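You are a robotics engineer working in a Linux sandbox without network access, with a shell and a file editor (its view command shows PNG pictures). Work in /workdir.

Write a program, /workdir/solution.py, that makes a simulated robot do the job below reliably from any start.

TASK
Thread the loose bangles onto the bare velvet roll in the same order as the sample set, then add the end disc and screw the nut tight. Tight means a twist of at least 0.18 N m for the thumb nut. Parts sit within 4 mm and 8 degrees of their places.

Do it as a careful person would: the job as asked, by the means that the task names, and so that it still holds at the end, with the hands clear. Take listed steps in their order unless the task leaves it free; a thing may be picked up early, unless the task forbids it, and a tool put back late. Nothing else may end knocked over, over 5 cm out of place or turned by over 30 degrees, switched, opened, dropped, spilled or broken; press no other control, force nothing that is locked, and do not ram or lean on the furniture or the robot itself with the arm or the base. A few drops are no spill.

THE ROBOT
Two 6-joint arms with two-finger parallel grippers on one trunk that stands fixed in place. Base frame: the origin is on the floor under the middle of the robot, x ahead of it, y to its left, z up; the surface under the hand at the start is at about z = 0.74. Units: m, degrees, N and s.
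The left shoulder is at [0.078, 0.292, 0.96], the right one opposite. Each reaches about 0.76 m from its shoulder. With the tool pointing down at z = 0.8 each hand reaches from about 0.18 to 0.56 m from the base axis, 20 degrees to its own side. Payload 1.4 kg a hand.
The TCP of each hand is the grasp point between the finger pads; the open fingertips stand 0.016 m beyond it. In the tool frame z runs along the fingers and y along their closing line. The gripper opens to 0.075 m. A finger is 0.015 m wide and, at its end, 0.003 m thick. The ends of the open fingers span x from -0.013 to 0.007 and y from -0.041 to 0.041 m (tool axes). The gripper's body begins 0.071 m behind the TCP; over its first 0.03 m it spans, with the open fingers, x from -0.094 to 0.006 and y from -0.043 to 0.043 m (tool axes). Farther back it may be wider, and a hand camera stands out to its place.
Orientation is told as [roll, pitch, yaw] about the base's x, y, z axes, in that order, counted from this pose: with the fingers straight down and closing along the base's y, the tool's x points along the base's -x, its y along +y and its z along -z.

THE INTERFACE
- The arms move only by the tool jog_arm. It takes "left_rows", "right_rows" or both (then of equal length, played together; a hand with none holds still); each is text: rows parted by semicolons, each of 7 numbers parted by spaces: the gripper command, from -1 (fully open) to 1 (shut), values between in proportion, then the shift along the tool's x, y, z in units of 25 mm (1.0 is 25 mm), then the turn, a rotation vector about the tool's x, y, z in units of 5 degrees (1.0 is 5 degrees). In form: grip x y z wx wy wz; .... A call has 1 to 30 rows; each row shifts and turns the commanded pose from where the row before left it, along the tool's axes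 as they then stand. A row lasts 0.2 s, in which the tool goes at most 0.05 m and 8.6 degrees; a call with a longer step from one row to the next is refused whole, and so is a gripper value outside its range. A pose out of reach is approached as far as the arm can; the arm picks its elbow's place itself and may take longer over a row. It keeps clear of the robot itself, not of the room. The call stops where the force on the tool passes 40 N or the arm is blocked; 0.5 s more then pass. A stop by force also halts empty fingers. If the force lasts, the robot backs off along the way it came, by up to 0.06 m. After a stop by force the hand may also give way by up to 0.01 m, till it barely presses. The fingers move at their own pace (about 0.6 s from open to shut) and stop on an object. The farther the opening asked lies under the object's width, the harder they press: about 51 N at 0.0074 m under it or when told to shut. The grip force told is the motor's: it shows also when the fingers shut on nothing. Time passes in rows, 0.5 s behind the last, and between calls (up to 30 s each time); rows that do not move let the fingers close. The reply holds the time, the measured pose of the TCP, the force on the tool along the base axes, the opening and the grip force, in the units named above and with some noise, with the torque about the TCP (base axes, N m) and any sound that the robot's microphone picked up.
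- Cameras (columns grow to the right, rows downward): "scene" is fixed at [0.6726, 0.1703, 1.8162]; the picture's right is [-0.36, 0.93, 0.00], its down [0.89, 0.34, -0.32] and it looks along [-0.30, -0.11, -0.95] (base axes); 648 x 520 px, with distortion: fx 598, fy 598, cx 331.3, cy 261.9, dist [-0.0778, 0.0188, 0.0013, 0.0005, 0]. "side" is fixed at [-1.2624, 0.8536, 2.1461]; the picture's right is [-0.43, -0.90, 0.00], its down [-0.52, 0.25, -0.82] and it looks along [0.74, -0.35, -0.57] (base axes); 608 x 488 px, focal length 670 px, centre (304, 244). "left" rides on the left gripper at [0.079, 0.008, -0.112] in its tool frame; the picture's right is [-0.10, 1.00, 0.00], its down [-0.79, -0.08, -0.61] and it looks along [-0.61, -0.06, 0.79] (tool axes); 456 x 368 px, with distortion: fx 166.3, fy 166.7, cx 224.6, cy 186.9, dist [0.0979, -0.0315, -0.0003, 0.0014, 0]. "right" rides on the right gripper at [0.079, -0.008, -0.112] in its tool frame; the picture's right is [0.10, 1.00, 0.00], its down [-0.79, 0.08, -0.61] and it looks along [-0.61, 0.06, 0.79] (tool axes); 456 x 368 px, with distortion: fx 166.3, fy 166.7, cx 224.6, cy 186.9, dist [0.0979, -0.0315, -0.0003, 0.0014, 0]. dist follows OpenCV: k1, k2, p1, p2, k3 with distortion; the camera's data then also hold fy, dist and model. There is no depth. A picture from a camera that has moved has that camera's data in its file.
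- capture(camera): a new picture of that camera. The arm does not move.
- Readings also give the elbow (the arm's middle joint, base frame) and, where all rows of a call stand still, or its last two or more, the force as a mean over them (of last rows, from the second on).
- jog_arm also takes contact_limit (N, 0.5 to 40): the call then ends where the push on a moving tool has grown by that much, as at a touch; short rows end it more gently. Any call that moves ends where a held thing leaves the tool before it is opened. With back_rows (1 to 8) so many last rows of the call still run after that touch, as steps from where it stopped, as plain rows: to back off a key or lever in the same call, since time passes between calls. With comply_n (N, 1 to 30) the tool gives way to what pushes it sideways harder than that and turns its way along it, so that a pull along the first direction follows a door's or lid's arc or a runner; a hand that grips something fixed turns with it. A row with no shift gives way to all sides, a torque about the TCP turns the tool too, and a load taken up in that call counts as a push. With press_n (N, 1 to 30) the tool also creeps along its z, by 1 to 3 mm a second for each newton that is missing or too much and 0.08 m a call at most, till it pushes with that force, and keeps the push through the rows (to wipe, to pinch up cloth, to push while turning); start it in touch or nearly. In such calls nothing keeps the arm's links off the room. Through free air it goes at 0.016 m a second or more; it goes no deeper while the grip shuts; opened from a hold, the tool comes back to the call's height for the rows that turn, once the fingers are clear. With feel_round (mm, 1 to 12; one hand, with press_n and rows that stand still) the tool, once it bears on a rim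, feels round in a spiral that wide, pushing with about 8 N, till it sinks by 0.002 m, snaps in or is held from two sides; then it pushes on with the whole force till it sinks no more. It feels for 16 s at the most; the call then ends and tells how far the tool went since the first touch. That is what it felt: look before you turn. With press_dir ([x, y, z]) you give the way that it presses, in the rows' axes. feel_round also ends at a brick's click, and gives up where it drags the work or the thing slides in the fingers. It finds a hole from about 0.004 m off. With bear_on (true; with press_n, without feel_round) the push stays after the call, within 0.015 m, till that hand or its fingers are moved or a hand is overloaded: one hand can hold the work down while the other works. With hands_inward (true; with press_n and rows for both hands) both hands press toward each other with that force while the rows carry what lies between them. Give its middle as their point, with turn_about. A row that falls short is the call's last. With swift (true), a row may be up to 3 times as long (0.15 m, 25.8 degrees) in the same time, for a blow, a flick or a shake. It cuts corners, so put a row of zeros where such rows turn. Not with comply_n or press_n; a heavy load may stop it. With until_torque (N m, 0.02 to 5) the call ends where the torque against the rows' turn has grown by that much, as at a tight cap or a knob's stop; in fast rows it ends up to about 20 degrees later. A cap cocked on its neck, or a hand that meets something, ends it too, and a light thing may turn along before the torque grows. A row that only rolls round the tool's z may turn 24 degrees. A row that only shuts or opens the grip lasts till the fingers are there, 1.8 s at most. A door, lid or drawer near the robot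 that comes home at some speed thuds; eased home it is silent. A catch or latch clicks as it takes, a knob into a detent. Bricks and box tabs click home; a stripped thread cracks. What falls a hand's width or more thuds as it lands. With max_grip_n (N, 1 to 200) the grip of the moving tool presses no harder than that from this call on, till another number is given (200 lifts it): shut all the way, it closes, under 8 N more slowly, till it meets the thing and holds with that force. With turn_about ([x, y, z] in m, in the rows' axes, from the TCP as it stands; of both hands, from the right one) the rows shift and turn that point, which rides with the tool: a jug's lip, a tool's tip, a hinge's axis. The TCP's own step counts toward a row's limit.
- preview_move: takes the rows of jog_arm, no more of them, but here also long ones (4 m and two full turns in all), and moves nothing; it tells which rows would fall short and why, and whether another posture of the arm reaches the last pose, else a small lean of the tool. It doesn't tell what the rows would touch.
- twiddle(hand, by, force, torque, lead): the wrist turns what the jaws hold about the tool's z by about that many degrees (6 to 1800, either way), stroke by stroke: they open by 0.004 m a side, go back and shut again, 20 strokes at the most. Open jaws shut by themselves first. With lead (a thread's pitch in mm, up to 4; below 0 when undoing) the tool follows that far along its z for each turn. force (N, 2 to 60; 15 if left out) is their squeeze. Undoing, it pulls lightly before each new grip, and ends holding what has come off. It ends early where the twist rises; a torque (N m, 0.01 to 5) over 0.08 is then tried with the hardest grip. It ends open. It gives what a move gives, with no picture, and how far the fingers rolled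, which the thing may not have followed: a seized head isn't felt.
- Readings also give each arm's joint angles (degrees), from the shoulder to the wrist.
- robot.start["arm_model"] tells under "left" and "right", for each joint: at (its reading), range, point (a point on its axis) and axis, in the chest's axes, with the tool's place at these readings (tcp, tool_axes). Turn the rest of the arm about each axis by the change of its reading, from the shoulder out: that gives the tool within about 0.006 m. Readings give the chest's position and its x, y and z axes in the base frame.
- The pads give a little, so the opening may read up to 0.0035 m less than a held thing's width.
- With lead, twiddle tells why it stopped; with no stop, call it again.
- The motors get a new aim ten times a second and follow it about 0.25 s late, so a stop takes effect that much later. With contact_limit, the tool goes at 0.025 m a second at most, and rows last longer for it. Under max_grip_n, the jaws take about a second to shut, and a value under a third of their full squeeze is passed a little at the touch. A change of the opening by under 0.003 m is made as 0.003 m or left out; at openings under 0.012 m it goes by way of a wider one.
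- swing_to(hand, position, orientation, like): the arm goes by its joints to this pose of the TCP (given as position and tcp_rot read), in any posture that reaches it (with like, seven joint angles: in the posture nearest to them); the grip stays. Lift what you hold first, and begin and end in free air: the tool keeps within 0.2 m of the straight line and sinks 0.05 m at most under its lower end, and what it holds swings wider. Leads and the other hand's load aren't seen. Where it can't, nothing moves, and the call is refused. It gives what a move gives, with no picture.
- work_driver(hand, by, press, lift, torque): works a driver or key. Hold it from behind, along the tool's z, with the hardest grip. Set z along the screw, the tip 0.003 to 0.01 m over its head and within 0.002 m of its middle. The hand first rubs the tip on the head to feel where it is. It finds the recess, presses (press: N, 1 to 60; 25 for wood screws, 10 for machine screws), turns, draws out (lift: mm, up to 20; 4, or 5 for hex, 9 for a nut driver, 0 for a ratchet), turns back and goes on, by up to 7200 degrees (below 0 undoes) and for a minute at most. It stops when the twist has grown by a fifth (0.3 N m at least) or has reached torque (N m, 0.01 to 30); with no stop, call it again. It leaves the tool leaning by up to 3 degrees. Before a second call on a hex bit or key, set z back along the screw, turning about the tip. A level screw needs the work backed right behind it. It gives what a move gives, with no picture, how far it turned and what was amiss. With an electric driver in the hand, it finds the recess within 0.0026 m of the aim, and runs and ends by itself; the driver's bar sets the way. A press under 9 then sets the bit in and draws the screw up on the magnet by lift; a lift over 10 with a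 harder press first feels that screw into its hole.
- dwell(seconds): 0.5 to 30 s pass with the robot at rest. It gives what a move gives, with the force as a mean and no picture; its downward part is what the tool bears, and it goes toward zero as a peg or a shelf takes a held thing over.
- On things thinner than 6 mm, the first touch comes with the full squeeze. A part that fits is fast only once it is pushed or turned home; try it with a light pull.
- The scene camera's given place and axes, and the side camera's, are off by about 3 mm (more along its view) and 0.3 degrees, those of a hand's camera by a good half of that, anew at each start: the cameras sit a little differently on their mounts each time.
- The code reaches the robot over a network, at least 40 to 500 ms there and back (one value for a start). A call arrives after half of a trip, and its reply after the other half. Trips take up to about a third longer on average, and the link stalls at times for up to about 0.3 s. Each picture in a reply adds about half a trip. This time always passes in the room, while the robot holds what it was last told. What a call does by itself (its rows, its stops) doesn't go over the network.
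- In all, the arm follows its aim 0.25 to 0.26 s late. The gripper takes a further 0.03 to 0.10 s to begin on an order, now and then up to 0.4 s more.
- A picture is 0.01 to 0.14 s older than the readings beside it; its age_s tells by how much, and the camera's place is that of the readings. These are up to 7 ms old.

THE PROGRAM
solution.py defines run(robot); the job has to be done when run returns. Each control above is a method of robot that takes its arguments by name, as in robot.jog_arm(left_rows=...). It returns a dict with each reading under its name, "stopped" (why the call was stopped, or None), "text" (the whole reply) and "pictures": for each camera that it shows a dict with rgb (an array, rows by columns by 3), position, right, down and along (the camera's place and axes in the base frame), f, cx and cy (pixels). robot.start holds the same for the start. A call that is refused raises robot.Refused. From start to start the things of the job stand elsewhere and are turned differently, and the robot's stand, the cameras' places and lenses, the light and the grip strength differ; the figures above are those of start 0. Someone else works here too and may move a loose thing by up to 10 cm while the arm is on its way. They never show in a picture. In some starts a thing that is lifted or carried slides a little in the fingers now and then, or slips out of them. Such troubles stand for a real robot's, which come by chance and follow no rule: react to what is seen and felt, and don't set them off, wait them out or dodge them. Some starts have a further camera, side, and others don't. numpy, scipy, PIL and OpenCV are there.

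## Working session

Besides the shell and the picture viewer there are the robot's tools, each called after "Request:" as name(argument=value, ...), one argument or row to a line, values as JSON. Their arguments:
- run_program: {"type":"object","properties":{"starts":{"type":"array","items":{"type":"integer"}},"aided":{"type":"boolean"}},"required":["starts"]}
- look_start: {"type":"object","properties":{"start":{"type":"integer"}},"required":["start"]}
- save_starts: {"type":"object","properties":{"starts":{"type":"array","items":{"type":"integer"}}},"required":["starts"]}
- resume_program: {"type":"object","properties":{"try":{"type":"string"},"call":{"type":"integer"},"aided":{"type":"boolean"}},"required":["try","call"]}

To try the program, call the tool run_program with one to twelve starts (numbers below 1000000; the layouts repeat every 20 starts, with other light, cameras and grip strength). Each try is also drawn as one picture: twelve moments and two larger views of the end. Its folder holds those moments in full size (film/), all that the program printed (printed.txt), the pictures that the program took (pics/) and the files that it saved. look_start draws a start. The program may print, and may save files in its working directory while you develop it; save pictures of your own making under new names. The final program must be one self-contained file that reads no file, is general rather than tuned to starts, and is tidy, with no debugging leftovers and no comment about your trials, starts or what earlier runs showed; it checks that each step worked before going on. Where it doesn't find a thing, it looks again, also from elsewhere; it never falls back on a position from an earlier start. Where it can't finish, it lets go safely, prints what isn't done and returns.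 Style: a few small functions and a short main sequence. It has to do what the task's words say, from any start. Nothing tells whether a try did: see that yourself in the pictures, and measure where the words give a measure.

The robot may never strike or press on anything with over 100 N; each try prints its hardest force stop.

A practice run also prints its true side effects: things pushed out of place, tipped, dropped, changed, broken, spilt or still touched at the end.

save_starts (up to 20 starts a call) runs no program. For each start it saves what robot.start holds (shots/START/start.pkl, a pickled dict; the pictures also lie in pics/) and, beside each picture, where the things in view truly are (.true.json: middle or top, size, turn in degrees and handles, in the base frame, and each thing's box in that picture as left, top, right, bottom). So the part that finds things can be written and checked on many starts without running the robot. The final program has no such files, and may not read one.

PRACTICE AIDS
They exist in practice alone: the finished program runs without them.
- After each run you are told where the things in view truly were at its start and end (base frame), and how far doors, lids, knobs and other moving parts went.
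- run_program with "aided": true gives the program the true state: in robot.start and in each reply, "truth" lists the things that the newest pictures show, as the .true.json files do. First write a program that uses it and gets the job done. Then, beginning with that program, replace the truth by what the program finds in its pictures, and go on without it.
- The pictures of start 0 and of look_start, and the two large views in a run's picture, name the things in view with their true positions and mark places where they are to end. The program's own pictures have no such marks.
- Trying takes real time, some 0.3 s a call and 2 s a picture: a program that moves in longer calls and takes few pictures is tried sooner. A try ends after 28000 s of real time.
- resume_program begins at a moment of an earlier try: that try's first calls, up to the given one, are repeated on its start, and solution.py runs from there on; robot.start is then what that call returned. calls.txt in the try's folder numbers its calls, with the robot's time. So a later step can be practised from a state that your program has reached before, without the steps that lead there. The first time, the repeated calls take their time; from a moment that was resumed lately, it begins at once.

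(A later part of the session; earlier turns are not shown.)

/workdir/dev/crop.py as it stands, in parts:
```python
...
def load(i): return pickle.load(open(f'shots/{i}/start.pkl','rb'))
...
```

```bash
cd /workdir; ls runs/002_start0 runs/002_start0/pics; cut -c1-700 runs/002_start0/printed.txt | head -n -1; head -5 runs/002_start0/calls.txt
```

```text
runs/002_start0:
calls.txt
film
film.png
pics
printed.txt
solution.py

runs/002_start0/pics:
000_left.json
000_left.png
000_right.json
000_right.png
000_scene.json
000_scene.png
000_side.json
000_side.png
043_left.json
043_left.png
047_left.json
047_left.png
050_left.json
050_left.png
['Refused', 'start']
start 0.0 [0.2758, 0.1837, 1.0195] [0.1, 0.9, -0.1] [-0.9, 0.6, -0.9] [-0.02, 0.03, 0.01] 0.075 None ['scene', 'right', 'left', 'side'] [23.9, 4.1, 0.0, 91.5, 85.3, 89.7, 23.8]
zero 0.9 [0.2759, 0.1837, 1.0195] [0.1, 1.0, -0.1] [0.5, 0.3, 0.5] [0.0, -0.01, 0.01] 0.075 None [] [23.9, 4.1, 0.0, 91.5, 85.3, 89.7, 23.8]
time_s: 0.9
left_position: [0.2759, 0.1837, 1.0195]
left_tcp_rot: [0.1, 1.0, -0.1]
left_force: [0.5, 0.3, 0.5]
left_mean force: [0.22, -0.26, -0.09]
left_torque: [0.0, -0.01, 0.01]
left_finger_gap: 0.075
left_finger_force: 0.1
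left_joint angles: [23.9, 4.1, 0.0, 91.5, 85.3, 89.7, 23.8]
left_elbow: [0.096, 0.2839, 1.223]
right_position: [0.2592, -0.084, 1.0196]
right_tcp_rot: [0.6, 0.1, 0.1]
right_force: [-0.6, 0.1, 0.2]
right_mean force: [0.09, 0.15, -0.26]
right_torque: [0.03, 0.0, 0.0]
right_finger_gap: 0.075
right_finger_force: 0.0
right_joint angles: [41.4, 12.1, 0.0, 82.1, 85.4, 89.5, 41.2]
right_elbow: [0.117, -0.2499, 1.218]
left joints allow a turn about the tool's z of: [150.0, -90.0]
chest position: [-0.0001, 0.0001, 0.9599]
chest axes: [[1.0, 0.0, 0.0], [0.0, 1.0, 0.0], [0.0, 0.0, 1.0]] ['stopped', 'text', 'time_s', 'left_position', 'left_tcp_rot', 'left_force', 'left_mean force', 'left_torque', 'left_finger_gap', 'left_finger_force', 'left_joint angles', 'left_elbow', 'right_position', 'right_tcp_rot', 'right_force', 'right_mean force', 'right_torque', 'right_finger_gap', 'right_finger_force', 'right_joint angles', 'right_elbow', "left joints allow a turn about the tool's z of", 'chest position', 'chest axes', 'truth', 'pictures'] 0.9942355155944824
zero 1.9 [0.2759, 0.1837, 1.0195] [0.1, 1.0, -0.1] [-0.3, -0.2, 0.0] [0.02, -0.01, 0.02] 0.075 None [] [23.9, 4.1, 0.0, 91.5, 85.3, 89.7, 23.8]
zero 3.0 [0.2759, 0.1837, 1.0195] [0.1, 1.0, -0.1] [-0.9, 0.7, -0.1] [-0.01, 0.05, -0.02] 0.075 None [] [23.9, 4.1, 0.0, 91.5, 85.3, 89.7, 23.8]
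zero 4.0 [0.2759, 0.1837, 1.0195] [0.1, 1.0, -0.1] [0.9, -0.3, 0.8] [-0.01, 0.0, 0.0] 0.075 None [] [23.9, 4.1, 0.0, 91.5, 85.3, 89.7, 23.8]
y+50 5.2 [0.2758, 0.2327, 1.0187] [0.1, 0.9, 0.0] [0.9, -0.5, 1.0] [0.0, 0.01, 0.03] 0.075 None [] [14.5, 0.5, 0.0, 95.4, 85.0, 89.8, 14.5]
y+50 6.7 [0.2786, 0.2813, 1.0187] [0.1, 0.7, 0.0] [1.8, -1.7, 0.9] [0.05, 0.01, 0.01] 0.075 None [] [4.1, -0.7, 0.0, 96.6, 84.9, 90.1, 4.2]
y+50 7.9 [0.2761, 0.333, 1.0186] [0.2, 0.9, 0.0] [-1.5, -0.5, -1.2] [0.03, -0.02, 0.0] 0.075 None [] [-7.1, -0.9, 0.0, 96.8, 85.0, 90.3, -7.0]
dwell 9.8 [0.2762, 0.3331, 1.0187] [0.2, 0.9, 0.1] [-1.1, -0.7, -0.7] [0.0, -0.02, -0.01] 0.075 None [] [-7.1, -0.9, 0.0, 96.8, 85.0, 90.3, -7.0]
y-1 11.0 [0.2763, 0.3326, 1.0188] [0.2, 0.9, 0.0] [-1.2, 0.1, -1.2] [0.03, -0.04, 0.01] 0.075 None [] [-7.0, -0.9, 0.0, 96.8, 85.0, 90.3, -7.0]
y-1 12.0 [0.2763, 0.3323, 1.019] [0.2, 0.9, -0.1] [-0.1, -1.3, -0.8] [0.04, -0.01, -0.01] 0.075 None [] [-6.9, -0.9, 0.0, 96.8, 85.0, 90.3, -7.0]
y-1 13.1 [0.2764, 0.3319, 1.0188] [0.2, 0.9, -0.2] [0.2, 0.9, -0.2] [0.03, -0.01, -0.02] 0.075 None [] [-6.7, -0.9, 0.0, 96.8, 84.9, 90.3, -6.9]
y-1 14.1 [0.2764, 0.331, 1.0187] [0.2, 0.9, -0.2] [-0.7, 0.4, -0.1] [-0.01, -0.01, -0.01] 0.075 None [] [-6.6, -0.9, 0.0, 96.8, 84.9, 90.3, -6.8]
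y-1 15.1 [0.2764, 0.3304, 1.0186] [0.2, 0.9, -0.2] [0.4, 0.8, -0.1] [0.0, 0.02, 0.01] 0.075 None [] [-6.5, -0.9, 0.0, 96.8, 85.0, 90.3, -6.7]
y-1 16.1 [0.2766, 0.3297, 1.0188] [0.2, 0.9, -0.2] [0.2, 0.1, -0.2] [-0.03, -0.01, -0.01] 0.075 None [] [-6.3, -0.9, 0.0, 96.8, 84.9, 90.3, -6.5]
x+1 17.2 [0.2768, 0.3287, 1.019] [0.2, 0.9, -0.2] [-0.5, 0.4, -1.6] [0.05, -0.01, -0.03] 0.075 None [] [-6.1, -0.8, 0.0, 96.7, 85.0, 90.3, -6.3]
x+1 18.2 [0.2769, 0.3288, 1.0191] [0.2, 0.9, -0.2] [-1.2, -0.5, -1.1] [0.0, 0.02, -0.03] 0.075 None [] [-6.1, -0.8, 0.0, 96.7, 85.0, 90.2, -6.3]
x+1 19.2 [0.277, 0.3287, 1.019] [0.2, 0.9, -0.2] [-0.6, 0.0, -0.1] [0.03, -0.01, 0.02] 0.075 None [] [-6.1, -0.8, 0.0, 96.7, 85.0, 90.2, -6.3]
x+1 20.3 [0.2779, 0.3289, 1.019] [0.1, 0.9, -0.2] [-1.2, -1.3, -1.0] [0.0, -0.02, -0.02] 0.075 None [] [-6.1, -0.6, 0.0, 96.5, 85.0, 90.3, -6.3]
x+1 21.4 [0.2787, 0.3288, 1.0191] [0.2, 0.9, -0.2] [-0.7, 0.3, -0.4] [-0.04, 0.0, 0.01] 0.075 None [] [-6.1, -0.4, 0.0, 96.2, 85.0, 90.2, -6.3]
x+1 22.4 [0.28, 0.3293, 1.0195] [0.2, 0.8, -0.2] [-1.2, 0.3, -1.2] [-0.04, -0.01, -0.01] 0.075 None [] [-6.1, -0.2, 0.0, 96.0, 85.1, 90.2, -6.3]
x-1 23.4 [0.28, 0.3292, 1.0195] [0.2, 0.8, -0.2] [-1.2, -0.6, -0.4] [0.03, 0.02, 0.02] 0.075 None [] [-6.1, -0.2, 0.0, 95.9, 85.1, 90.2, -6.3]
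x-1 24.5 [0.28, 0.3289, 1.0195] [0.2, 0.8, -0.2] [-1.0, 0.9, -0.5] [-0.04, 0.02, -0.03] 0.075 None [] [-6.0, -0.2, 0.0, 95.9, 85.1, 90.2, -6.2]
x-1 25.5 [0.2801, 0.3282, 1.0195] [0.2, 0.8, -0.2] [-0.4, 0.4, -0.2] [-0.03, -0.01, -0.01] 0.075 None [] [-5.9, -0.2, 0.0, 96.0, 85.0, 90.2, -6.1]
x-1 26.5 [0.28, 0.3284, 1.0194] [0.2, 0.8, -0.1] [0.8, 0.0, 0.3] [0.01, 0.02, 0.0] 0.075 None [] [-6.0, -0.2, 0.0, 96.0, 85.0, 90.2, -6.1]
x-1 27.6 [0.2796, 0.3283, 1.0194] [0.2, 0.9, -0.1] [1.2, -0.3, 0.2] [0.01, -0.04, 0.0] 0.075 None [] [-5.9, -0.3, 0.0, 96.0, 85.1, 90.2, -6.1]
x-1 28.6 [0.2794, 0.3288, 1.0194] [0.2, 0.9, 0.0] [0.6, 0.8, 0.8] [0.01, 0.0, -0.03] 0.075 None [] [-6.0, -0.3, 0.0, 96.1, 85.1, 90.3, -6.1]
z-50 29.9 [0.2751, 0.3278, 0.9706] [0.1, 1.4, -0.2] [1.2, 0.8, 0.2] [-0.02, 0.01, -0.05] 0.075 None [] [-5.9, -1.2, 0.0, 108.2, 74.4, 90.2, -6.1]
z-50 31.1 [0.2753, 0.3283, 0.9224] [0.2, 0.4, -0.1] [-0.1, 0.3, 0.8] [0.01, 0.01, 0.01] 0.075 None [] [-6.1, -0.5, 0.0, 118.4, 62.4, 90.3, -6.1]
z-50 32.4 [0.2759, 0.3287, 0.8719] [0.2, 0.4, -0.1] [-0.3, -0.1, 0.8] [0.01, 0.06, 0.0] 0.075 None [] [-6.1, 3.7, 0.0, 126.4, 50.3, 90.3, -6.2]
z+1 33.4 [0.2751, 0.3283, 0.8709] [0.2, 0.5, -0.1] [0.1, -0.1, -0.4] [0.0, 0.02, 0.03] 0.075 None [] [-6.1, 3.7, 0.0, 126.7, 50.2, 90.3, -6.2]
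z+1 34.5 [0.2747, 0.3284, 0.871] [0.2, 0.6, 0.0] [-0.8, 0.2, -0.9] [0.02, -0.03, 0.0] 0.075 None [] [-6.1, 3.7, 0.0, 126.7, 50.3, 90.3, -6.2]
z+1 35.6 [0.2737, 0.3284, 0.871] [0.2, 0.8, 0.0] [-0.1, -0.4, 0.1] [0.0, -0.02, 0.0] 0.075 None [] [-6.1, 3.7, 0.0, 126.7, 50.5, 90.3, -6.2]
z+1 36.6 [0.2724, 0.328, 0.8713] [0.1, 1.1, -0.1] [-0.7, -0.2, -0.3] [0.02, 0.0, -0.01] 0.075 None [] [-6.1, 3.7, 0.0, 126.7, 50.7, 90.2, -6.2]
z+1 37.7 [0.2714, 0.3279, 0.8717] [0.1, 1.3, -0.1] [-0.4, -0.5, -0.2] [0.02, -0.02, -0.03] 0.075 None [] [-6.0, 3.7, 0.0, 126.6, 51.0, 90.2, -6.2]
z+1 38.8 [0.2714, 0.3276, 0.8725] [0.1, 1.5, -0.2] [0.4, -0.2, -0.3] [0.0, 0.0, 0.01] 0.075 None [] [-6.0, 3.7, 0.0, 126.5, 51.3, 90.2, -6.1]
taken ['stopped', 'text', 'taken', 'truth', 'pictures'] ['left'] 0.884699821472168
left hand would fall short: row 1 (row 1: joint 4 at its end (1 is at the shoulder); short by 0.252 m and 0.0 degrees; no clear posture reaches the last pose from here) ['stopped', 'text', 'left hand would fall short', 'truth', 'pictures']
time_s: 41.0
left_position: [0.2983, 0.3988, 0.9983]
left_tcp_rot: [0.3, 0.5, 0.2]
left_force: [-1.7, -0.4, -1.3]
left_torque: [0.04, -0.03, -0.03]
left_finger_gap: 0.075
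left_finger_force: 0.1
left_joint angles: [-19.0, 6.3, 0.0, 93.8, 80.3, 90.4, -18.8]
left_elbow: [0.1059, 0.3162, 1.222]
right_position: [0.2592, -0.0838, 1.0197]
right_tcp_rot: [0.6, 0.1, 0.2]
right_force: [-0.2, 0.5, 0.4]
right_torque: [-0.03, 0.02, 0.0]
right_finger_gap: 0.075
right_finger_force: 0.0
right_joint angles: [41.4, 12.1, 0.0, 82.1, 85.4, 89.5, 41.2]
right_elbow: [0.117, -0.2499, 1.218]
chest position: [-0.0001, 0.0001, 0.9599]
chest axes: [[1.0, 0.0, 0.0], [0.0, 1.0, 0.0], [0.0, 0.0, 1.0]]
time_s: 42.2
left_position: [0.301, 0.4006, 0.9997]
left_tcp_rot: [9.8, -19.8, 30.1]
left_force: [1.5, 0.1, 0.7]
left_torque: [-0.03, 0.0, 0.0]
left_finger_gap: 0.075
left_finger_force: 0.1
left_joint angles: [-15.8, -8.8, 0.0, 108.3, 63.6, 104.3, 13.8]
left_elbow: [0.04, 0.294, 1.221]
right_position: [0.2592, -0.0839, 1.0197]
right_tcp_rot: [0.6, 0.1, 0.2]
right_force: [0.9, -0.1, -0.6]
right_torque: [-0.03, 0.03, -0.01]
right_finger_gap: 0.075
right_finger_force: 0.1
right_joint angles: [41.4, 12.1, 0.0, 82.1, 85.4, 89.5, 41.2]
right_elbow: [0.117, -0.2499, 1.218]
chest position: [-0.0001, 0.0001, 0.9599]
chest axes: [[1.0, 0.0, 0.0], [0.0, 1.0, 0.0], [0.0, 0.0, 1.0]]
{'position': array([0.2105, 0.3349, 1.0785]), 'right': array([-0.4616,  0.8659,  0.1932]), 'down': array([0.5591, 0.1148, 0.8211]), 'along': array([ 0.6888,  0.487 , -0.537 ]), 'f': 166.3, 'cx': 224.6, 'cy': 186.9, 'fy': 166.7, 'dist': array([ 0.0979, -0.0315, -0.0003,  0.0014,  0.    ]), 'model': 'radial', 'age_s': 0.017}
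shut 44.4 [0.3006, 0.4009, 0.9997] [10.0, -19.9, 30.0] [1.3, 0.5, 0.8] [0.01, -0.02, 0.02] 0.0 None [] [-15.8, -8.9, 0.0, 108.5, 63.5, 104.5, 13.8]
half 46.5 [0.3007, 0.4006, 0.9996] [9.9, -19.9, 30.0] [0.7, 0.3, 0.0] [0.01, -0.03, -0.02] 0.038 None [] [-15.8, -8.9, 0.0, 108.5, 63.5, 104.5, 13.8]
1 0.9 s jog_arm
2 1.9 s jog_arm
3 3.0 s jog_arm
4 4.0 s jog_arm
5 5.2 s jog_arm
```

```bash
cd /workdir; cat > dev/lib0.py <<'E'
import numpy as np, pickle, cv2
from scipy.spatial.transform import Rotation as Rot
R0=np.diag([-1.,1.,-1.])
def rpy(r,p,y): return Rot.from_euler('xyz',[r,p,y],degrees=True).as_matrix()@R0
LOG=[]
class Arm:
    def __init__(s,robot,side):
        s.robot=robot; s.side=side; s.grip=-1; s.read(robot.start); s.cp=s.p.copy(); s.cR=s.R.copy()
    def read(s,r):
        s.r=r; s.p=np.array(r[s.side+'_position']); s.R=rpy(*r[s.side+'_tcp_rot']); s.q=np.array(r[s.side+'_joint angles'])
        s.f=np.array(r[s.side+'_force']); s.gap=r[s.side+'_finger_gap']; s.tq=np.array(r[s.side+'_torque'])
    def jog(s,rows,**k):
        txt=';'.join(' '.join('%.4f'%v for v in r) for r in rows)
        r=s.robot.jog_arm(**{s.side+'_rows':txt},**k); s.read(r); return r
    def move(s,p,R=None,step=0.03,turn=6,**k):
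        p=np.array(p,float); R=s.cR if R is None else R
        w=Rot.from_matrix(s.cR.T@R).as_rotvec(); d=p-s.cp
        n=int(max(1,np.ceil(np.linalg.norm(d)/step),np.ceil(np.degrees(np.linalg.norm(w))/turn)))
        rows=[]
        for i in range(n):
            Ri=s.cR@Rot.from_rotvec(w*i/n).as_matrix()
            rows.append([s.grip,*(Ri.T@d/n/0.025),*(np.degrees(w)/n/5)])
        for i in range(0,n,30):
            r=s.jog(rows[i:i+30],**k)
            if r['stopped']:
                print('STOP',r['stopped']); s.cp=s.p.copy(); s.cR=s.R.copy(); return r
        s.cp=p; s.cR=R
        return r
    def look(s,tag=''):
        r=s.robot.capture(camera=s.side); pic=r['pictures'][s.side]
        LOG.append(dict(tag=tag,side=s.side,pic=pic,p=s.p,R=s.R,q=s.q,cp=s.cp,cR=s.cR,gap=s.gap,truth=r.get('truth'),f=s.f)); return pic
    def show(s,tag=''):
        print(tag,s.r['time_s'],'p',s.p,'err',np.round((s.p-s.cp)*1000,1),'rerr',np.round(Rot.from_matrix(s.R@s.cR.T).as_rotvec(degrees=True),1),'f',s.f,'tq',s.tq,'gap',s.gap,s.r[s.side+'_finger_force'],'q',s.q,s.r['stopped'])
def things(robot):
    T={}
    for t in robot.start['truth']: T.setdefault(t['name'],[]).append(t)
    return T
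def save(robot):
    pickle.dump(dict(log=LOG,start=robot.start),open('log.pkl','wb'))
E
cat dev/lib0.py > solution.py; cat >> solution.py <<'E'
def run(robot):
    L,Rr=Arm(robot,'left'),Arm(robot,'right'); T=things(robot)
    roll=np.array(T['bare bangle roll'][0]['centre']); smp=np.array(T['sample bangle set'][0]['centre'])
    for a,sg in((L,1),(Rr,-1)):
        a.move([min(a.p[0],.3),a.p[1],1.03],rpy(0,0,0)); a.move([0.2,sg*0.5,1.05],rpy(0,0,0)); a.show('park')
    r=robot.capture(camera='scene'); LOG.append(dict(tag='scene',side='scene',pic=r['pictures']['scene'],truth=r.get('truth')))
    rng=np.random.default_rng(1)
    for a,sg in((L,1),(Rr,-1)):
        for k in range(14):
            p=np.array([rng.uniform(.24,.42),sg*rng.uniform(0.0,.35),rng.uniform(1.0,1.04)]); R=rpy(rng.uniform(-15,15),rng.uniform(-30,5),rng.uniform(-50,50))
            a.move(p,R); a.show(k); a.look('hi')
        a.move([.3,sg*.3,1.03],rpy(0,0,0))
        if sg==1:
            for k in range(10):
                p=np.array([rng.uniform(.26,.46),roll[1]+rng.uniform(.16,.3),rng.uniform(.83,.9)]); R=rpy(rng.uniform(-10,10),rng.uniform(-30,0),rng.uniform(-40,40))
                a.move(p,R); a.show(k); a.look('lo')
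            a.move([a.p[0],a.p[1],1.0],rpy(0,0,0))
            a.move([roll[0],roll[1],1.0],rpy(0,0,0)); a.move([roll[0],roll[1],.965]); a.look('roll')
            a.move([roll[0]-.06,roll[1],.965],rpy(0,-30,0)); a.look('roll')
            a.move([roll[0]-.05,roll[1],.92],rpy(0,-50,0)); a.look('roll')
            a.move([roll[0]-.06,roll[1],1.03],rpy(0,0,0))
        a.move([0.2,sg*0.5,1.05],rpy(0,0,0))
    save(robot)
E
```

```text
(no output)
```

Request:
run_program(
  starts=[0,7],
  aided=true,
)

```text
start 0: the program ran to its end; ended at 132 s after 94 calls; force stops 1, the hardest at 40 N; side effects: none; picture: runs/003_start0/film.png
truly, at the start (base frame, m): bare bangle roll middle [0.375, 0.025, 0.841], turned -90.0 degrees; gold chain bangle middle [0.238, -0.109, 0.756], turned -123.0 degrees; teal silk bangle middle [0.321, 0.429, 0.746], turned 128.0 degrees; pearl bangle middle [0.352, -0.334, 0.753], turned -178.0 degrees; blue silk bangle middle [0.268, 0.146, 0.757], turned -173.0 degrees; green silk bangle middle [0.345, -0.18, 0.756], turned -90.0 degrees; broad ruby bangle middle [0.498, 0.164, 0.762], turned 31.0 degrees; green silk bangle middle [0.245, 0.325, 0.756], turned -90.0 degrees; blue silk bangle middle [0.395, -0.076, 0.757], turned -2.0 degrees; pearl bangle middle [0.361, 0.165, 0.756], turned 161.0 degrees; teal silk bangle middle [0.245, -0.275, 0.757], turned -90.0 degrees; gold chain bangle middle [0.24, 0.245, 0.756], turned 98.0 degrees; end disc middle [0.424, 0.319, 0.756], turned 116.0 degrees; thumb nut middle [0.245, 0.025, 0.761], turned -90.0 degrees; sample bangle set middle [0.444, -0.19, 0.847], turned -90.0 degrees; bangle set board middle [0.345, 0.025, 0.745], turned -90.0 degrees
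truly, at the end (base frame, m): bare bangle roll middle [0.366, 0.03, 0.841], turned -77.0 degrees; gold chain bangle middle [0.238, -0.109, 0.756], turned -123.0 degrees; teal silk bangle middle [0.321, 0.429, 0.746], turned 128.0 degrees; pearl bangle middle [0.352, -0.334, 0.753], turned -178.0 degrees; blue silk bangle middle [0.268, 0.146, 0.757], turned -173.0 degrees; green silk bangle middle [0.345, -0.18, 0.756], turned -90.0 degrees; broad ruby bangle middle [0.498, 0.164, 0.762], turned 31.0 degrees; green silk bangle middle [0.245, 0.325, 0.756], turned -90.0 degrees; blue silk bangle middle [0.395, -0.076, 0.757], turned -2.0 degrees; pearl bangle middle [0.361, 0.165, 0.756], turned 161.0 degrees; teal silk bangle middle [0.245, -0.275, 0.757], turned -90.0 degrees; gold chain bangle middle [0.24, 0.245, 0.756], turned 98.0 degrees; end disc middle [0.424, 0.319, 0.756], turned 116.0 degrees; thumb nut middle [0.245, 0.025, 0.761], turned -90.0 degrees; sample bangle set middle [0.444, -0.19, 0.847], turned -90.0 degrees; bangle set board middle [0.345, 0.025, 0.745], turned -90.0 degrees
31.5  0.  60.3 77.4 99.1 75.9] None
1 96.6 p [0.4164 0.0746 0.9929] err [  2.7 215.2 -18.9] rerr [ -0.1   7.2 -31. ] f [-1.9 -0.6 -0.7] tq [ 0.02 -0.05 -0.03] gap 0.075 0.0 q [45.2 55.8  0.  18.9 84.9 97.7 49.9] None
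2 98.4 p [0.3799 0.1033 0.9973] err [106.1 240.7 -12. ] rerr [  2.7   0.9 -46.9] f [-0.4 -0.6  0.4] tq [ 0.04 -0.1  -0.03] gap 0.075 0.0 q [49.2 55.5  0.  18.6 85.2 93.6 46.9] None
3 100.7 p [ 0.3495 -0.0272  1.0013] err [ -3.  215.6 -19.6] rerr [  1.2   1.9 -46. ] f [1.3 3.  2.5] tq [0.06 0.04 0.  ] gap 0.075 0.1 q [ 44.4  29.7   0.   60.9  81.9 103.4  46.4] None
4 103.4 p [ 0.2704 -0.0422  1.0078] err [ -5.8 303.7 -22.5] rerr [  0.9  -2.1 -26.8] f [-0.1  0.6  1. ] tq [ 0.   -0.06  0.03] gap 0.075 0.1 q [47.9 16.3  0.  78.4 87.3 99.2 87.3] None
5 105.4 p [0.299  0.0025 1.0008] err [-9.700e+00  1.788e+02  1.000e-01] rerr [ -4.9  -8.2 -20.3] f [-1.   0.3 -0.9] tq [-0.01 -0.02  0.03] gap 0.075 0.0 q [47.5 26.5  0.  66.3 87.3 95.5 89.3] None
6 108.0 p [ 3.6970e-01 -2.0000e-04  1.0087e+00] err [ -5.  154.8   0.3] rerr [ -5.4  -6.5 -21. ] f [1.1 1.7 0.7] tq [ 0.03  0.06 -0.01] gap 0.075 0.0 q [ 52.9  26.    0.   68.5  74.4 127.5  85.3] None
7 109.9 p [0.3918 0.0184 1.0265] err [-28.  110.2  -7.5] rerr [ -1.5 -26.7 -37.5] f [-1.7 -0.4 -0.3] tq [-0.01 -0.03 -0.03] gap 0.075 0.1 q [ 48.   39.    0.   41.4  86.2 115.2  69.3] None
8 112.7 p [ 0.2225 -0.0599  0.9254] err [-82.8 206.4 -75.7] rerr [ -2.4 -25.3 -37.3] f [0.1 1.2 0.1] tq [ 0.02  0.09 -0.01] gap 0.075 0.1 q [ 71.1  10.1   0.  109.4  73.  129.7 117.5] None
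9 115.3 p [0.2817 0.0857 0.9476] err [ 18.7 163.6 -74.9] rerr [ -1.1 -29.4 -39.1] f [-0.2 -1.2 -0.2] tq [-0.01 -0.05 -0.02] gap 0.075 0.0 q [ 66.2  43.    0.   53.1  87.2 120.7  97.6] None
10 118.2 p [ 0.2606 -0.1333  0.9827] err [-134.4  123.   -41.4] rerr [ -2.4 -28.8 -38.4] f [0.9 1.  0.8] tq [-0.04  0.02  0.04] gap 0.075 0.0 q [ 48.5  -8.2   0.  111.6  75.3 117.  114.1] None
11 120.4 p [ 0.1869 -0.1224  0.9426] err [-66.6 214.6 -79. ] rerr [ -2.2 -21.3 -58.2] f [-0.1  0.9  1.4] tq [ 0.    0.02 -0.03] gap 0.075 0.1 q [ 70.3 -14.1   0.  126.7  71.1 123.6 117.2] None
12 123.8 p [0.4061 0.032  0.9909] err [160.   97.4 -36.1] rerr [ -0.8 -21.3 -58.3] f [-1.3 -2.9 -2.5] tq [ 0.04 -0.01  0.03] gap 0.075 0.1 q [ 53.6  37.6   0.   56.4  69.1 131.2  58.7] None
13 126.9 p [ 0.3687 -0.0203  0.9654] err [100.9 158.3 -40.4] rerr [-10.9 -20.6 -24.6] f [0.4 0.8 0.3] tq [-0.03 -0.02 -0.03] gap 0.075 0.0 q [ 54.3  31.6   0.   71.8  82.7 134.1 117.4] None

start 7: the program ran to its end; ended at 138 s after 94 calls; force stops 0; side effects: none; picture: runs/003_start7/film.png
truly, at the start (base frame, m): bare bangle roll middle [0.495, -0.164, 0.841], turned 151.0 degrees; gold chain bangle middle [0.345, -0.33, 0.756], turned -90.0 degrees; teal silk bangle middle [0.508, 0.268, 0.746], turned 118.0 degrees; pearl bangle middle [0.511, -0.525, 0.745], turned -94.0 degrees; blue silk bangle middle [0.308, -0.045, 0.757], turned -126.0 degrees; green silk bangle middle [0.439, -0.376, 0.756], turned -8.0 degrees; broad ruby bangle middle [0.563, -0.006, 0.763], turned 26.0 degrees; green silk bangle middle [0.409, 0.266, 0.745], turned 84.0 degrees; blue silk bangle middle [0.367, -0.244, 0.757], turned -177.0 degrees; pearl bangle middle [0.432, -0.009, 0.756], turned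 -27.0 degrees; teal silk bangle middle [0.326, -0.428, 0.757], turned 72.0 degrees; gold chain bangle middle [0.345, 0.08, 0.756], turned -90.0 degrees; end disc middle [0.545, 0.175, 0.756], turned -90.0 degrees; thumb nut middle [0.384, -0.145, 0.761], turned 15.0 degrees; sample bangle set middle [0.544, -0.34, 0.847], turned -90.0 degrees; bangle set board middle [0.445, -0.125, 0.745], turned -90.0 degrees
truly, at the end (base frame, m): bare bangle roll middle [0.495, -0.164, 0.841], turned 151.0 degrees; gold chain bangle middle [0.345, -0.33, 0.756], turned -90.0 degrees; teal silk bangle middle [0.508, 0.268, 0.746], turned 118.0 degrees; pearl bangle middle [0.511, -0.525, 0.745], turned -94.0 degrees; blue silk bangle middle [0.308, -0.045, 0.757], turned -126.0 degrees; green silk bangle middle [0.439, -0.376, 0.756], turned -8.0 degrees; broad ruby bangle middle [0.563, -0.006, 0.763], turned 26.0 degrees; green silk bangle middle [0.409, 0.266, 0.745], turned 84.0 degrees; blue silk bangle middle [0.367, -0.244, 0.757], turned -177.0 degrees; pearl bangle middle [0.433, -0.01, 0.756], turned -27.0 degrees; teal silk bangle middle [0.326, -0.428, 0.757], turned 72.0 degrees; gold chain bangle middle [0.345, 0.08, 0.756], turned -90.0 degrees; end disc middle [0.545, 0.175, 0.756], turned -90.0 degrees; thumb nut middle [0.384, -0.145, 0.761], turned 15.0 degrees; sample bangle set middle [0.544, -0.34, 0.847], turned -90.0 degrees; bangle set board middle [0.445, -0.125, 0.745], turned -90.0 degrees
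2] f [-0.8 -0.6 -1.1] tq [-0.02  0.    0.03] gap 0.075 0.0 q [26.3 18.4  0.  78.6 70.7 95.9 59.6] None
1 98.6 p [0.4824 0.0232 1.0013] err [ 68.7 163.8 -10.5] rerr [ 0.2 -0.8 -0.8] f [-2.6 -2.3 -0.9] tq [ 0.01 -0.04 -0.05] gap 0.075 0.1 q [35.1 55.3  0.  19.4 77.3 85.4 11.1] None
2 101.1 p [0.3432 0.0286 0.9883] err [ 69.4 166.  -21. ] rerr [-0.5  0.1 -0.8] f [1.9 1.1 0.2] tq [ 0.    0.   -0.02] gap 0.075 0.1 q [45.4 32.8  0.  60.1 71.4 79.7 -1.4] None
3 103.4 p [ 0.4188 -0.0739  1.0002] err [ 66.3 168.9 -20.7] rerr [-0.3  0.6 -0.2] f [1.8 2.2 0.7] tq [-0.02  0.02 -0.02] gap 0.075 0.0 q [34.3 30.1  0.  61.2 72.5 92.9 -9.2] None
4 106.8 p [ 0.3457 -0.1769  1.0136] err [ 69.5 169.  -16.7] rerr [ 0.1 -0.2  0.5] f [-0.9  0.5 -0.6] tq [ 0.02 -0.01 -0.01] gap 0.075 0.0 q [22.9 13.5  0.  81.  81.5 97.7 34.3] None
5 108.9 p [ 0.3609 -0.0874  0.9994] err [52.2 88.9 -1.3] rerr [-2.9 -5.6  4.2] f [-1.4 -0.1 -1.4] tq [ 0.   -0.02  0.  ] gap 0.075 0.1 q [31.2 28.7  0.  63.6 87.  92.4 48.5] None
6 111.5 p [ 0.4259 -0.058   1.0056] err [51.2 97.  -2.8] rerr [-2.8 -4.   3.5] f [1.5 0.8 0.5] tq [ 0.03  0.02 -0.04] gap 0.075 0.1 q [ 36.7  15.5   0.   84.9  49.  108.9  43.6] None
7 113.6 p [ 0.4441 -0.0226  1.0274] err [24.3 69.2 -6.6] rerr [  1.8 -19.3  -9.9] f [-2.3 -1.5 -0.6] tq [ 0.02 -0.01 -0.02] gap 0.075 0.1 q [36.4 47.2  0.  25.9 87.9 99.5 31.2] None
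8 116.5 p [ 0.3205 -0.1735  0.9452] err [ 15.2  92.8 -55.9] rerr [  1.6 -17.9  -8.7] f [0.4 0.8 0.8] tq [0.   0.02 0.01] gap 0.075 0.1 q [ 33.  -13.4   0.  127.2  38.8 111.9  39.7] None
9 119.3 p [0.3043 0.0142 0.9642] err [ 41.3  92.1 -58.3] rerr [  1.8 -19.   -9.6] f [-0.8 -2.  -1.6] tq [ 0.02 -0.02  0.  ] gap 0.075 0.0 q [ 55.3  24.5   0.   77.5  68.1 109.3  53.3] None
10 122.3 p [ 0.3973 -0.1816  0.9885] err [  2.3  74.7 -35.6] rerr [  0.8 -17.8  -9.5] f [ 1.4 -0.7 -1. ] tq [-0.01 -0.02 -0.02] gap 0.075 0.0 q [ 19.5  12.3   0.   88.3  66.5 102.3  53.7] None
11 125.0 p [ 0.2555 -0.2366  0.9466] err [  2.  100.4 -75. ] rerr [  1.6 -18.5  -9.8] f [1.2 0.6 1.1] tq [-0.03  0.02 -0.03] gap 0.075 0.1 q [ 14.8 -35.5   0.  139.3  45.3  89.1  11.5] None
12 128.3 p [0.2873 0.029  0.9614] err [ 41.2  94.4 -65.6] rerr [  1.8 -18.   -9.8] f [-0.7 -1.5 -0.8] tq [ 0.02 -0.01  0.06] gap 0.075 0.1 q [ 63.    7.6   0.  106.1  32.8 113.2  17.5] None
13 132.5 p [ 0.2975 -0.078   0.9423] err [ 29.7 100.6 -63.5] rerr [  2.  -18.5  -8.9] f [-0.1  2.   0.3] tq [0.02 0.   0.  ] gap 0.075 0.1 q [ 53.8  -3.4   0.  120.1  47.  125.5  94.8] None
```

```bash
cd /workdir; cut -c1-200 runs/003_start0/printed.txt | sed -n '1,16p;26,30p'; ls runs/003_start0
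```

```text
park 2.5 p [0.2589 0.2766 1.0332] err [  58.9 -223.4  -16.8] rerr [ 0.  -0.5  0.3] f [0.9 0.  0.5] tq [ 0.02 -0.02  0.04] gap 0.075 0.1 q [ 5.5 -5.4  0.  97.5 87.5 90.1  5.8] None
park 5.4 p [ 0.2427 -0.2125  1.0334] err [ 42.7 287.5 -16.6] rerr [ 0.2 -0.1  0.1] f [-0.5  0.5  0.6] tq [ 0.01 -0.01  0.03] gap 0.075 0.1 q [21.  -5.4  0.  97.5 87.7 89.9 20.9] None
0 8.4 p [0.381  0.1151 0.9896] err [  48.9 -217.6  -16.2] rerr [-0.3  0.5 -0.4] f [-1.8  2.5 -1.4] tq [-0.02  0.03 -0.06] gap 0.075 0.1 q [ 35.9  20.6   0.   78.   71.  110.3  28.2] None
1 10.6 p [0.4113 0.0215 0.9994] err [  22.3 -121.7  -22.6] rerr [13.9 -8.2 -2.9] f [ 0.6 -0.2  1.2] tq [ 0.03 -0.01 -0.01] gap 0.075 0.1 q [37.7 45.7  0.  34.7 89.4 96.9 36. ] None
2 13.2 p [0.3276 0.154  0.999 ] err [  28.2 -122.   -13.1] rerr [12.9 -7.4 -2.6] f [ 1.8 -0.5  0.3] tq [-0.04  0.01  0.02] gap 0.075 0.0 q [ 38.6  -5.6   0.  107.9  54.3 113.1  17.8] None
3 16.5 p [ 0.3005 -0.0219  0.9792] err [  23.9 -113.7  -50.8] rerr [13.3 -8.7 -3. ] f [-1.7  2.8 -0.9] tq [ 0.03  0.   -0.07] gap 0.075 0.1 q [ 59.2  30.3   0.   66.2  86.8 118.6 103.1] None
4 19.5 p [0.4395 0.1206 1.0199] err [  26.4 -133.1   -1.7] rerr [12.8 -7.4 -3.2] f [ 0.9 -0.8  1.8] tq [-0.02  0.02  0.01] gap 0.075 0.0 q [ 34.3  23.8   0.   69.1  73.5 126.5  70.4] None
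5 21.5 p [0.4125 0.0674 1.0085] err [ 79.6  26.8 -16.4] rerr [ 13.3 -24.   -4. ] f [-1.   2.4 -1. ] tq [0.01 0.02 0.01] gap 0.075 0.1 q [ 41.7  34.1   0.   54.7  88.1 125.3  81.4] None
6 24.0 p [0.3428 0.2178 1.0026] err [ 95.7  32.8 -15.8] rerr [ 13.1 -23.6  -3.8] f [1.4 0.1 1.3] tq [0.02 0.05 0.04] gap 0.075 0.0 q [ 19.  -19.6   0.  120.7  44.2 104.9  41.8] None
7 26.3 p [0.4196 0.1098 1.0323] err [72.9 18.8 -1.3] rerr [ 12.6 -23.8  -4.3] f [-2.5  2.2 -1.2] tq [-0.01  0.   -0.03] gap 0.075 0.1 q [ 36.8  16.7   0.   76.7  65.4 123.6  51.2] None
8 29.2 p [0.3585 0.3097 1.0389] err [91.9 22.8 11.6] rerr [ 13.2 -23.9  -3.6] f [ 0.5 -1.4  1.1] tq [ 0.06  0.01 -0.01] gap 0.075 0.0 q [ 14.6 -19.1   0.  116.8  45.2 128.2  31.9] None
9 32.3 p [0.3585 0.0643 0.9949] err [ 84.1  35.8 -39.3] rerr [ 13.1 -24.4  -3.4] f [-1.9  2.9 -1.8] tq [-0.04 -0.02  0.  ] gap 0.075 0.0 q [ 48.5  32.6   0.   61.9  87.  124.2  45.1] None
10 34.4 p [0.3732 0.0373 0.9873] err [ 83.9  34.8 -38.5] rerr [ 13.  -24.2  -3.4] f [ 0.3 -0.8  0. ] tq [ 0.06 -0.02 -0.02] gap 0.075 0.1 q [ 50.6  36.2   0.   58.4  81.1 123.1  24.9] None
11 37.4 p [0.3645 0.2468 1.0362] err [85.8 23.   4. ] rerr [ 12.6 -23.7  -4.1] f [ 1.3 -1.   1.1] tq [-0.01  0.03 -0.03] gap 0.075 0.0 q [ 29.9 -16.9   0.  118.9  38.7 132.2  11.1] None
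12 40.5 p [0.4761 0.1617 1.0584] err [75.1 13.7 34.8] rerr [ 13.4 -23.9  -4.2] f [-1.7  1.  -2.2] tq [0.03 0.   0.  ] gap 0.075 0.1 q [ 20.2  12.1   0.   78.9  53.7 105.9  48.8] None
13 44.2 p [0.4687 0.3169 1.0935] err [79.9  7.  67.1] rerr [ 12.8 -24.3  -3.9] f [-0.4  0.1 -0.5] tq [-0.03 -0.03 -0.02] gap 0.075 0.1 q [  2.9  24.9   0.   48.5  83.7  94.7 -32.7] None
9 71.8 p [0.5561 0.3017 0.9074] err [158.2  46.7  72. ] rerr [ 13.  -22.8  -3.8] f [ 0.8 -0.1 -0.1] tq [ 0.   -0.04  0.03] gap 0.075 0.1 q [  2.5  23.4   0.  102.   12.   89.2 -35.5] None
STOP stopped in row 2 (left hand): the force on the tool passed its limit at 40 N (the readings are from after the stop); the commanded pose is now the measured one
0 94.0 p [0.3736 0.0093 0.9955] err [ 42.5 284.1 -16.3] rerr [ 0.6 -0.1  0.1] f [-2.6 -2.8 -1.3] tq [0.05 0.04 0.02] gap 0.075 0.1 q [42.5 31.5  0.  60.3 77.4 99.1 75.9] None
1 96.6 p [0.4164 0.0746 0.9929] err [  2.7 215.2 -18.9] rerr [ -0.1   7.2 -31. ] f [-1.9 -0.6 -0.7] tq [ 0.02 -0.05 -0.03] gap 0.075 0.0 q [45.2 55.8  0.  18.9 84.9 97.7 49.9] None
2 98.4 p [0.3799 0.1033 0.9973] err [106.1 240.7 -12. ] rerr [  2.7   0.9 -46.9] f [-0.4 -0.6  0.4] tq [ 0.04 -0.1  -0.03] gap 0.075 0.0 q [49.2 55.5  0.  18.6 85.2 93.6 46.9] None
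calls.txt
film
film.png
log.pkl
pics
printed.txt
solution.py
```

```bash
cd /workdir; cat > dev/v1.py <<'E'
import pickle, sys, numpy as np, cv2
def mont(ims, cols, path, k=1):
    ims=[cv2.resize(i,None,fx=k,fy=k,interpolation=cv2.INTER_CUBIC) if k!=1 else i for i in ims]
    while len(ims)%cols: ims.append(ims[0]*0)
    cv2.imwrite(path,np.vstack([np.hstack(ims[j:j+cols]) for j in range(0,len(ims),cols)])[...,::-1])
if __name__=='__main__':
    d=pickle.load(open('runs/003_start7/log.pkl','rb'))['log']
    for i,e in enumerate(d):
        if e['tag'] in('lo','roll'): print(i,e['tag'],e['p'])
    mont([d[i]['pic']['rgb'] for i in (17,22,25,27)],2,'view/a.png',1.6)
E
python3 dev/v1.py
```

```text
15 lo [0.6113 0.0639 0.9064]
16 lo [0.5834 0.0754 0.8542]
17 lo [0.4678 0.123  0.8316]
18 lo [0.6035 0.1411 0.9121]
19 lo [0.6457 0.0969 0.8785]
20 lo [0.603  0.078  0.8718]
21 lo [0.5447 0.1675 0.8656]
22 lo [0.4918 0.0576 0.8356]
23 lo [0.6067 0.1655 0.8957]
24 lo [0.5784 0.1211 0.8278]
25 roll [0.5709 0.006  0.897 ]
26 roll [0.5193 0.0161 0.8496]
27 roll [0.5541 0.0082 0.8376]
```

View /workdir/view/a.png

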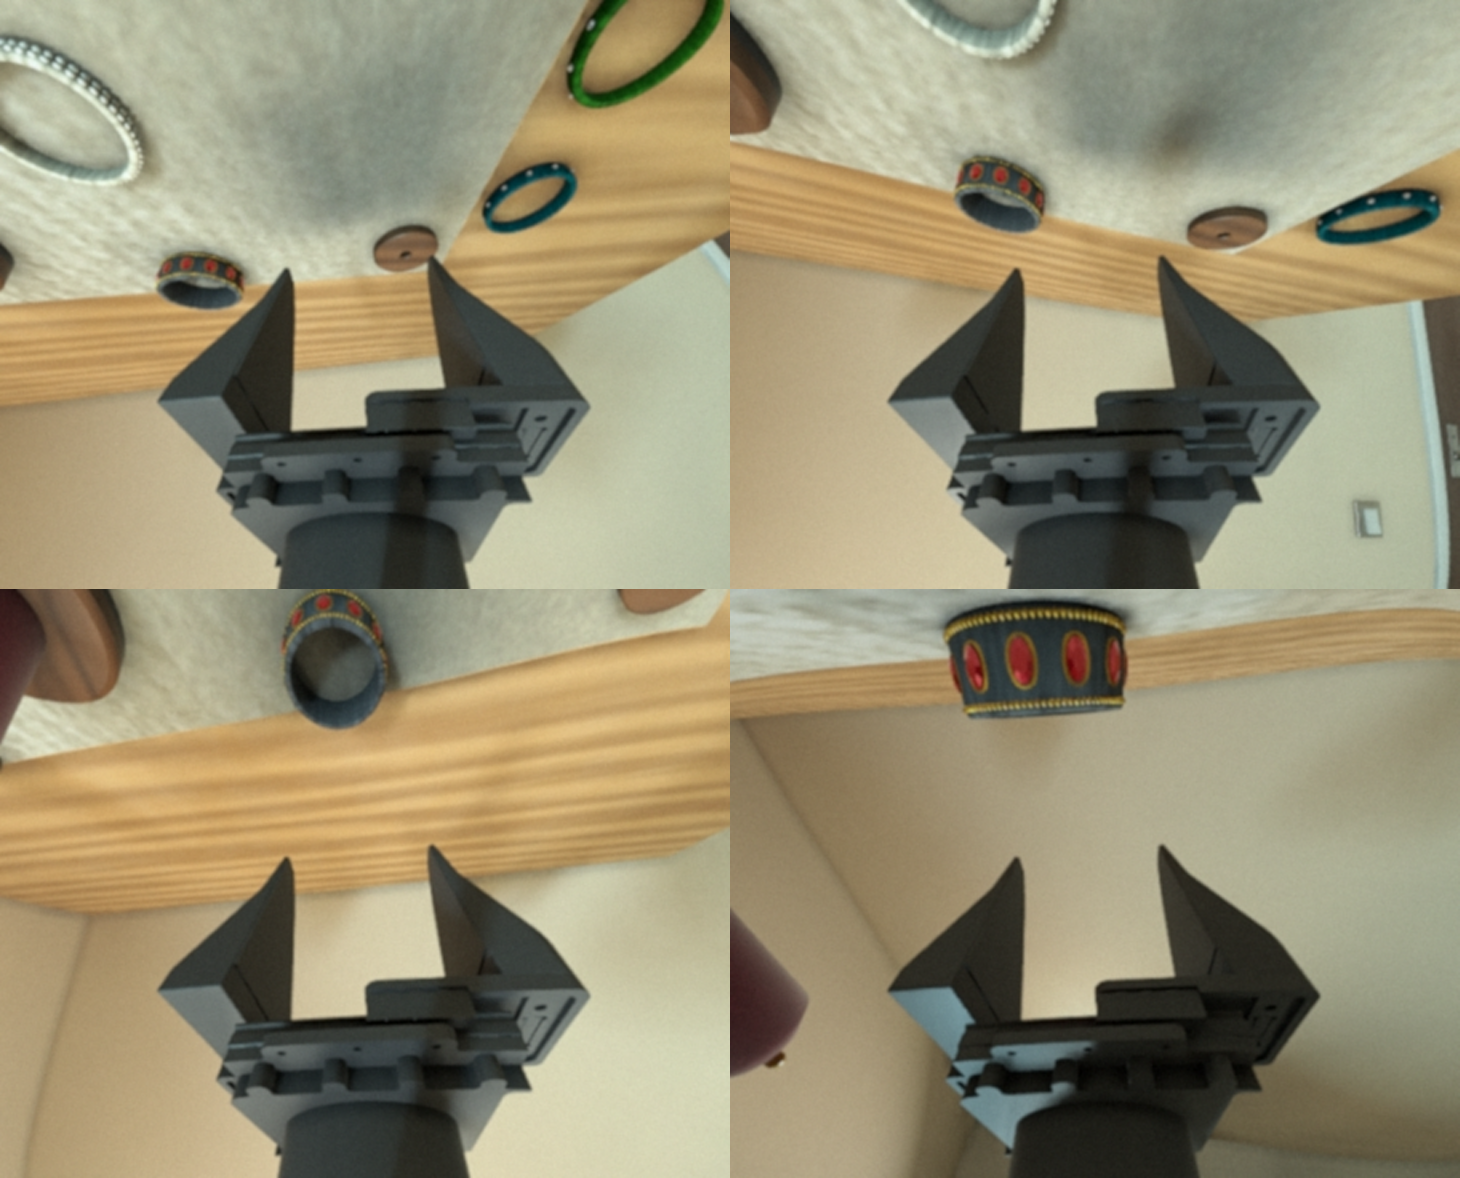

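```bash
cd /workdir; cat > dev/kin.py <<'E'
import numpy as np
from scipy.spatial.transform import Rotation as Rot
UP=np.array([0.,0.,1.])
def unit(v): return v/np.linalg.norm(v,axis=-1,keepdims=True)
def turn(axis,deg): return Rot.from_rotvec(np.asarray(axis,float)*np.radians(deg)).as_matrix()
class Chain:
    def __init__(s,model,chest):
        use=[i for i,a in enumerate(model['axis']) if any(a)]; s.use=use
        s.at=np.array(model['at'])[use]; s.lo,s.hi=np.array(model['range'])[use].T
        s.point=np.array(model['point'])[use]+chest; s.axis=unit(np.array(model['axis'])[use])
        s.tcp=np.array(model['tcp'])+chest; s.R=Rot.from_matrix(np.array(model['tool_axes']).T).as_matrix()
        P,A=s.point,s.axis
        wrist=P[5]+A[5]*((P[4]-P[5])@A[5])
        s.wrist=s.R.T@(wrist-s.tcp)
        s.out=np.linalg.norm((P[1]-P[0])[:2]); s.upper,s.fore,s.neck=(np.linalg.norm(v) for v in(P[2]-P[1],P[3]-P[2],wrist-P[3]))
        out=np.cross(A[1],UP)
        s.sign=np.array([A[0][2],1,1,1,np.sign(A[4]@out),np.sign(A[5]@s.R[:,2])])
        s.zero=0; s.zero=s.at-s.ik(s.tcp,s.R)
    def fk(s,q):
        p,R=s.tcp,s.R
        for i in range(5,-1,-1):
            T=turn(s.axis[i],q[i]-s.at[i]); p=s.point[i]+T@(p-s.point[i]); R=T@R
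        return p,R
    def ik(s,p,R):
        w=p+R@s.wrist-s.point[0]
        az=np.arctan2(w[...,1],w[...,0]); o=np.stack([np.cos(az),np.sin(az),0*az],-1); n=np.cross(UP,o)
        t=R[...,2]; side=np.arcsin((t*n).sum(-1)); lean=np.arctan2((t*o).sum(-1),-t[...,2])
        r=np.hypot(w[...,0],w[...,1])-s.out-s.neck*np.sin(lean); z=w[...,2]+s.point[0,2]-s.point[1,2]+s.neck*np.cos(lean)
        d=np.hypot(r,z)
        with np.errstate(invalid='ignore'):
            up=np.arctan2(z,r)+np.arccos((d*d+s.upper**2-s.fore**2)/(2*d*s.upper))
            bend=np.arccos((d*d-s.upper**2-s.fore**2)/(2*s.upper*s.fore))
        a5=o*np.cos(lean)[...,None]+UP*np.sin(lean)[...,None]
        roll=np.arctan2((a5*R[...,1]).sum(-1),-(a5*R[...,0]).sum(-1))
        return s.zero+s.sign*np.degrees(np.stack([az,-up,bend,up-bend-lean,side,roll],-1))
    def margin(s,p,R):
        q=s.ik(p,R); return np.nan_to_num(np.minimum(q-s.lo,s.hi-q).min(-1),nan=-99)
E
cat > dev/t1.py <<'E'
import sys,pickle; sys.path.insert(0,'dev')
from kin import *; from lib0 import rpy
np.set_printoptions(precision=3,suppress=True,linewidth=200)
D=pickle.load(open('runs/003_start7/log.pkl','rb')); st=D['start']
C={h:Chain(st['arm_model'][h],np.array(st['chest position'])) for h in('left','right')}
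for h,c in C.items(): print(c.wrist,c.out,c.upper,c.fore,c.neck,c.sign,c.zero)
for e in D['log'][1::6]:
    c=C[e['side']]; q=e['q'][c.use]; p,R=c.fk(q)
    print(e['side'],(p-e['p'])*1000,Rot.from_matrix(R@e['R'].T).as_rotvec(degrees=True),c.ik(e['p'],e['R'])-q)
# least lean needed against distance from the first joint
c=C['right']
for z in (0.76,0.80,0.86,0.94,0.97,1.0,1.05):
  for spin in (0,45,90):
    row=[]
    for r in np.arange(0.12,0.68,0.04):
        best=None
        for lean in sorted(range(-40,80,2),key=abs):
            R=turn([0,1,0],-lean)@rpy(0,0,spin)
            if c.margin(c.point[0]*[1,1,0]+[r,0,z],R)>3: best=lean;break
        row.append(best)
    print(z,spin,row)
print(np.arange(0.12,0.68,0.04))
E
python3 dev/t1.py
```

```text
[-0.044 -0.    -0.166] 0.020055173896029923 0.2639691080410736 0.2522948275331859 0.07399467242011294 [-1.  1.  1.  1.  1. -1.] [ 0.002 90.028 13.735 76.23  90.005  0.002]
[-0.044 -0.    -0.166] 0.019974483722990172 0.2639679336586171 0.25225950923602464 0.07400923734761364 [ 1.  1.  1.  1. -1.  1.] [ 0.002 89.993 13.783 76.222 89.993  0.002]
left [-0.312  0.641 -0.39 ] [ 0.015  0.002 -0.018] [ 0.092  0.104 -0.204  0.123  0.019  0.113]
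left [-0.099  0.303 -0.169] [ 0.002 -0.034  0.01 ] [ 0.063  0.056 -0.091  0.066  0.02   0.049]
left [-0.219  0.175 -0.198] [0.018 0.04  0.06 ] [ 0.008  0.031 -0.061 -0.013 -0.037 -0.04 ]
left [-0.124 -0.123  0.34 ] [-0.005 -0.041 -0.031] [-0.017  0.11  -0.132  0.067 -0.001  0.018]
left [-0.403 -0.033 -0.185] [ 0.066  0.028 -0.022] [-0.037  0.239 -0.489  0.193 -0.043  0.007]
right [-0.129  0.088  0.311] [-0.001 -0.029  0.033] [-0.027  0.032  0.013 -0.021 -0.014  0.011]
right [-0.392  0.291  0.252] [-0.001  0.062  0.073] [-0.05  -0.033  0.11  -0.107  0.054  0.014]
0.76 0 [0, 0, 0, 0, 0, 0, 0, 0, 0, 0, 8, 18, 26, 36, 48]
0.76 45 [0, 0, 0, 0, 0, 0, 0, 0, 0, 0, 6, 14, 24, 34, 46]
0.76 90 [0, 0, 0, 0, 0, 0, 0, 0, 0, 0, 0, 8, 18, 28, 38]
0.8 0 [0, 0, 0, 0, 0, 0, 0, 0, 0, 0, 10, 18, 28, 38, 48]
0.8 45 [0, 0, 0, 0, 0, 0, 0, 0, 0, 0, 6, 16, 26, 34, 46]
0.8 90 [0, 0, 0, 0, 0, 0, 0, 0, 0, 0, 0, 8, 18, 28, 38]
0.86 0 [0, 0, 0, 0, 0, 0, 0, 0, 0, 4, 12, 22, 30, 40, 50]
0.86 45 [0, 0, 0, 0, 0, 0, 0, 0, 0, 0, 10, 18, 28, 38, 48]
0.86 90 [0, 0, 0, 0, 0, 0, 0, 0, 0, 0, 2, 12, 20, 30, 40]
0.94 0 [0, 0, 0, 0, 0, 0, 0, 0, 4, 12, 20, 28, 36, 46, 54]
0.94 45 [0, 0, 0, 0, 0, 0, 0, 0, 2, 8, 16, 26, 34, 42, 52]
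0.94 90 [0, 0, 0, 0, 0, 0, 0, 0, 0, 4, 10, 18, 26, 36, 46]
0.97 0 [0, 0, 0, 0, 0, 0, 0, 4, 8, 14, 22, 32, 40, 48, 58]
0.97 45 [0, 0, 0, 0, 0, 0, 0, 2, 6, 12, 20, 28, 36, 46, 54]
0.97 90 [0, 0, 0, 0, 0, 0, 0, 0, 2, 8, 14, 22, 30, 38, 48]
1.0 0 [0, 0, 0, 0, 0, 0, 4, 8, 12, 18, 26, 34, 42, 52, 60]
1.0 45 [4, 0, 0, 0, 0, 0, 2, 6, 12, 16, 24, 32, 40, 48, 58]
1.0 90 [10, 0, 0, 0, 0, 0, 0, 4, 6, 12, 18, 24, 32, 42, 50]
1.05 0 [22, 14, 10, 8, 8, 10, 12, 16, 20, 26, 34, 42, 48, 56, 66]
1.05 45 [24, 14, 10, 8, 8, 10, 12, 14, 18, 24, 30, 38, 46, 54, 64]
1.05 90 [None, 18, 12, 8, 8, 8, 10, 12, 14, 18, 24, 32, 40, 48, 56]
[0.12 0.16 0.2  0.24 0.28 0.32 0.36 0.4  0.44 0.48 0.52 0.56 0.6  0.64 0.68]
```

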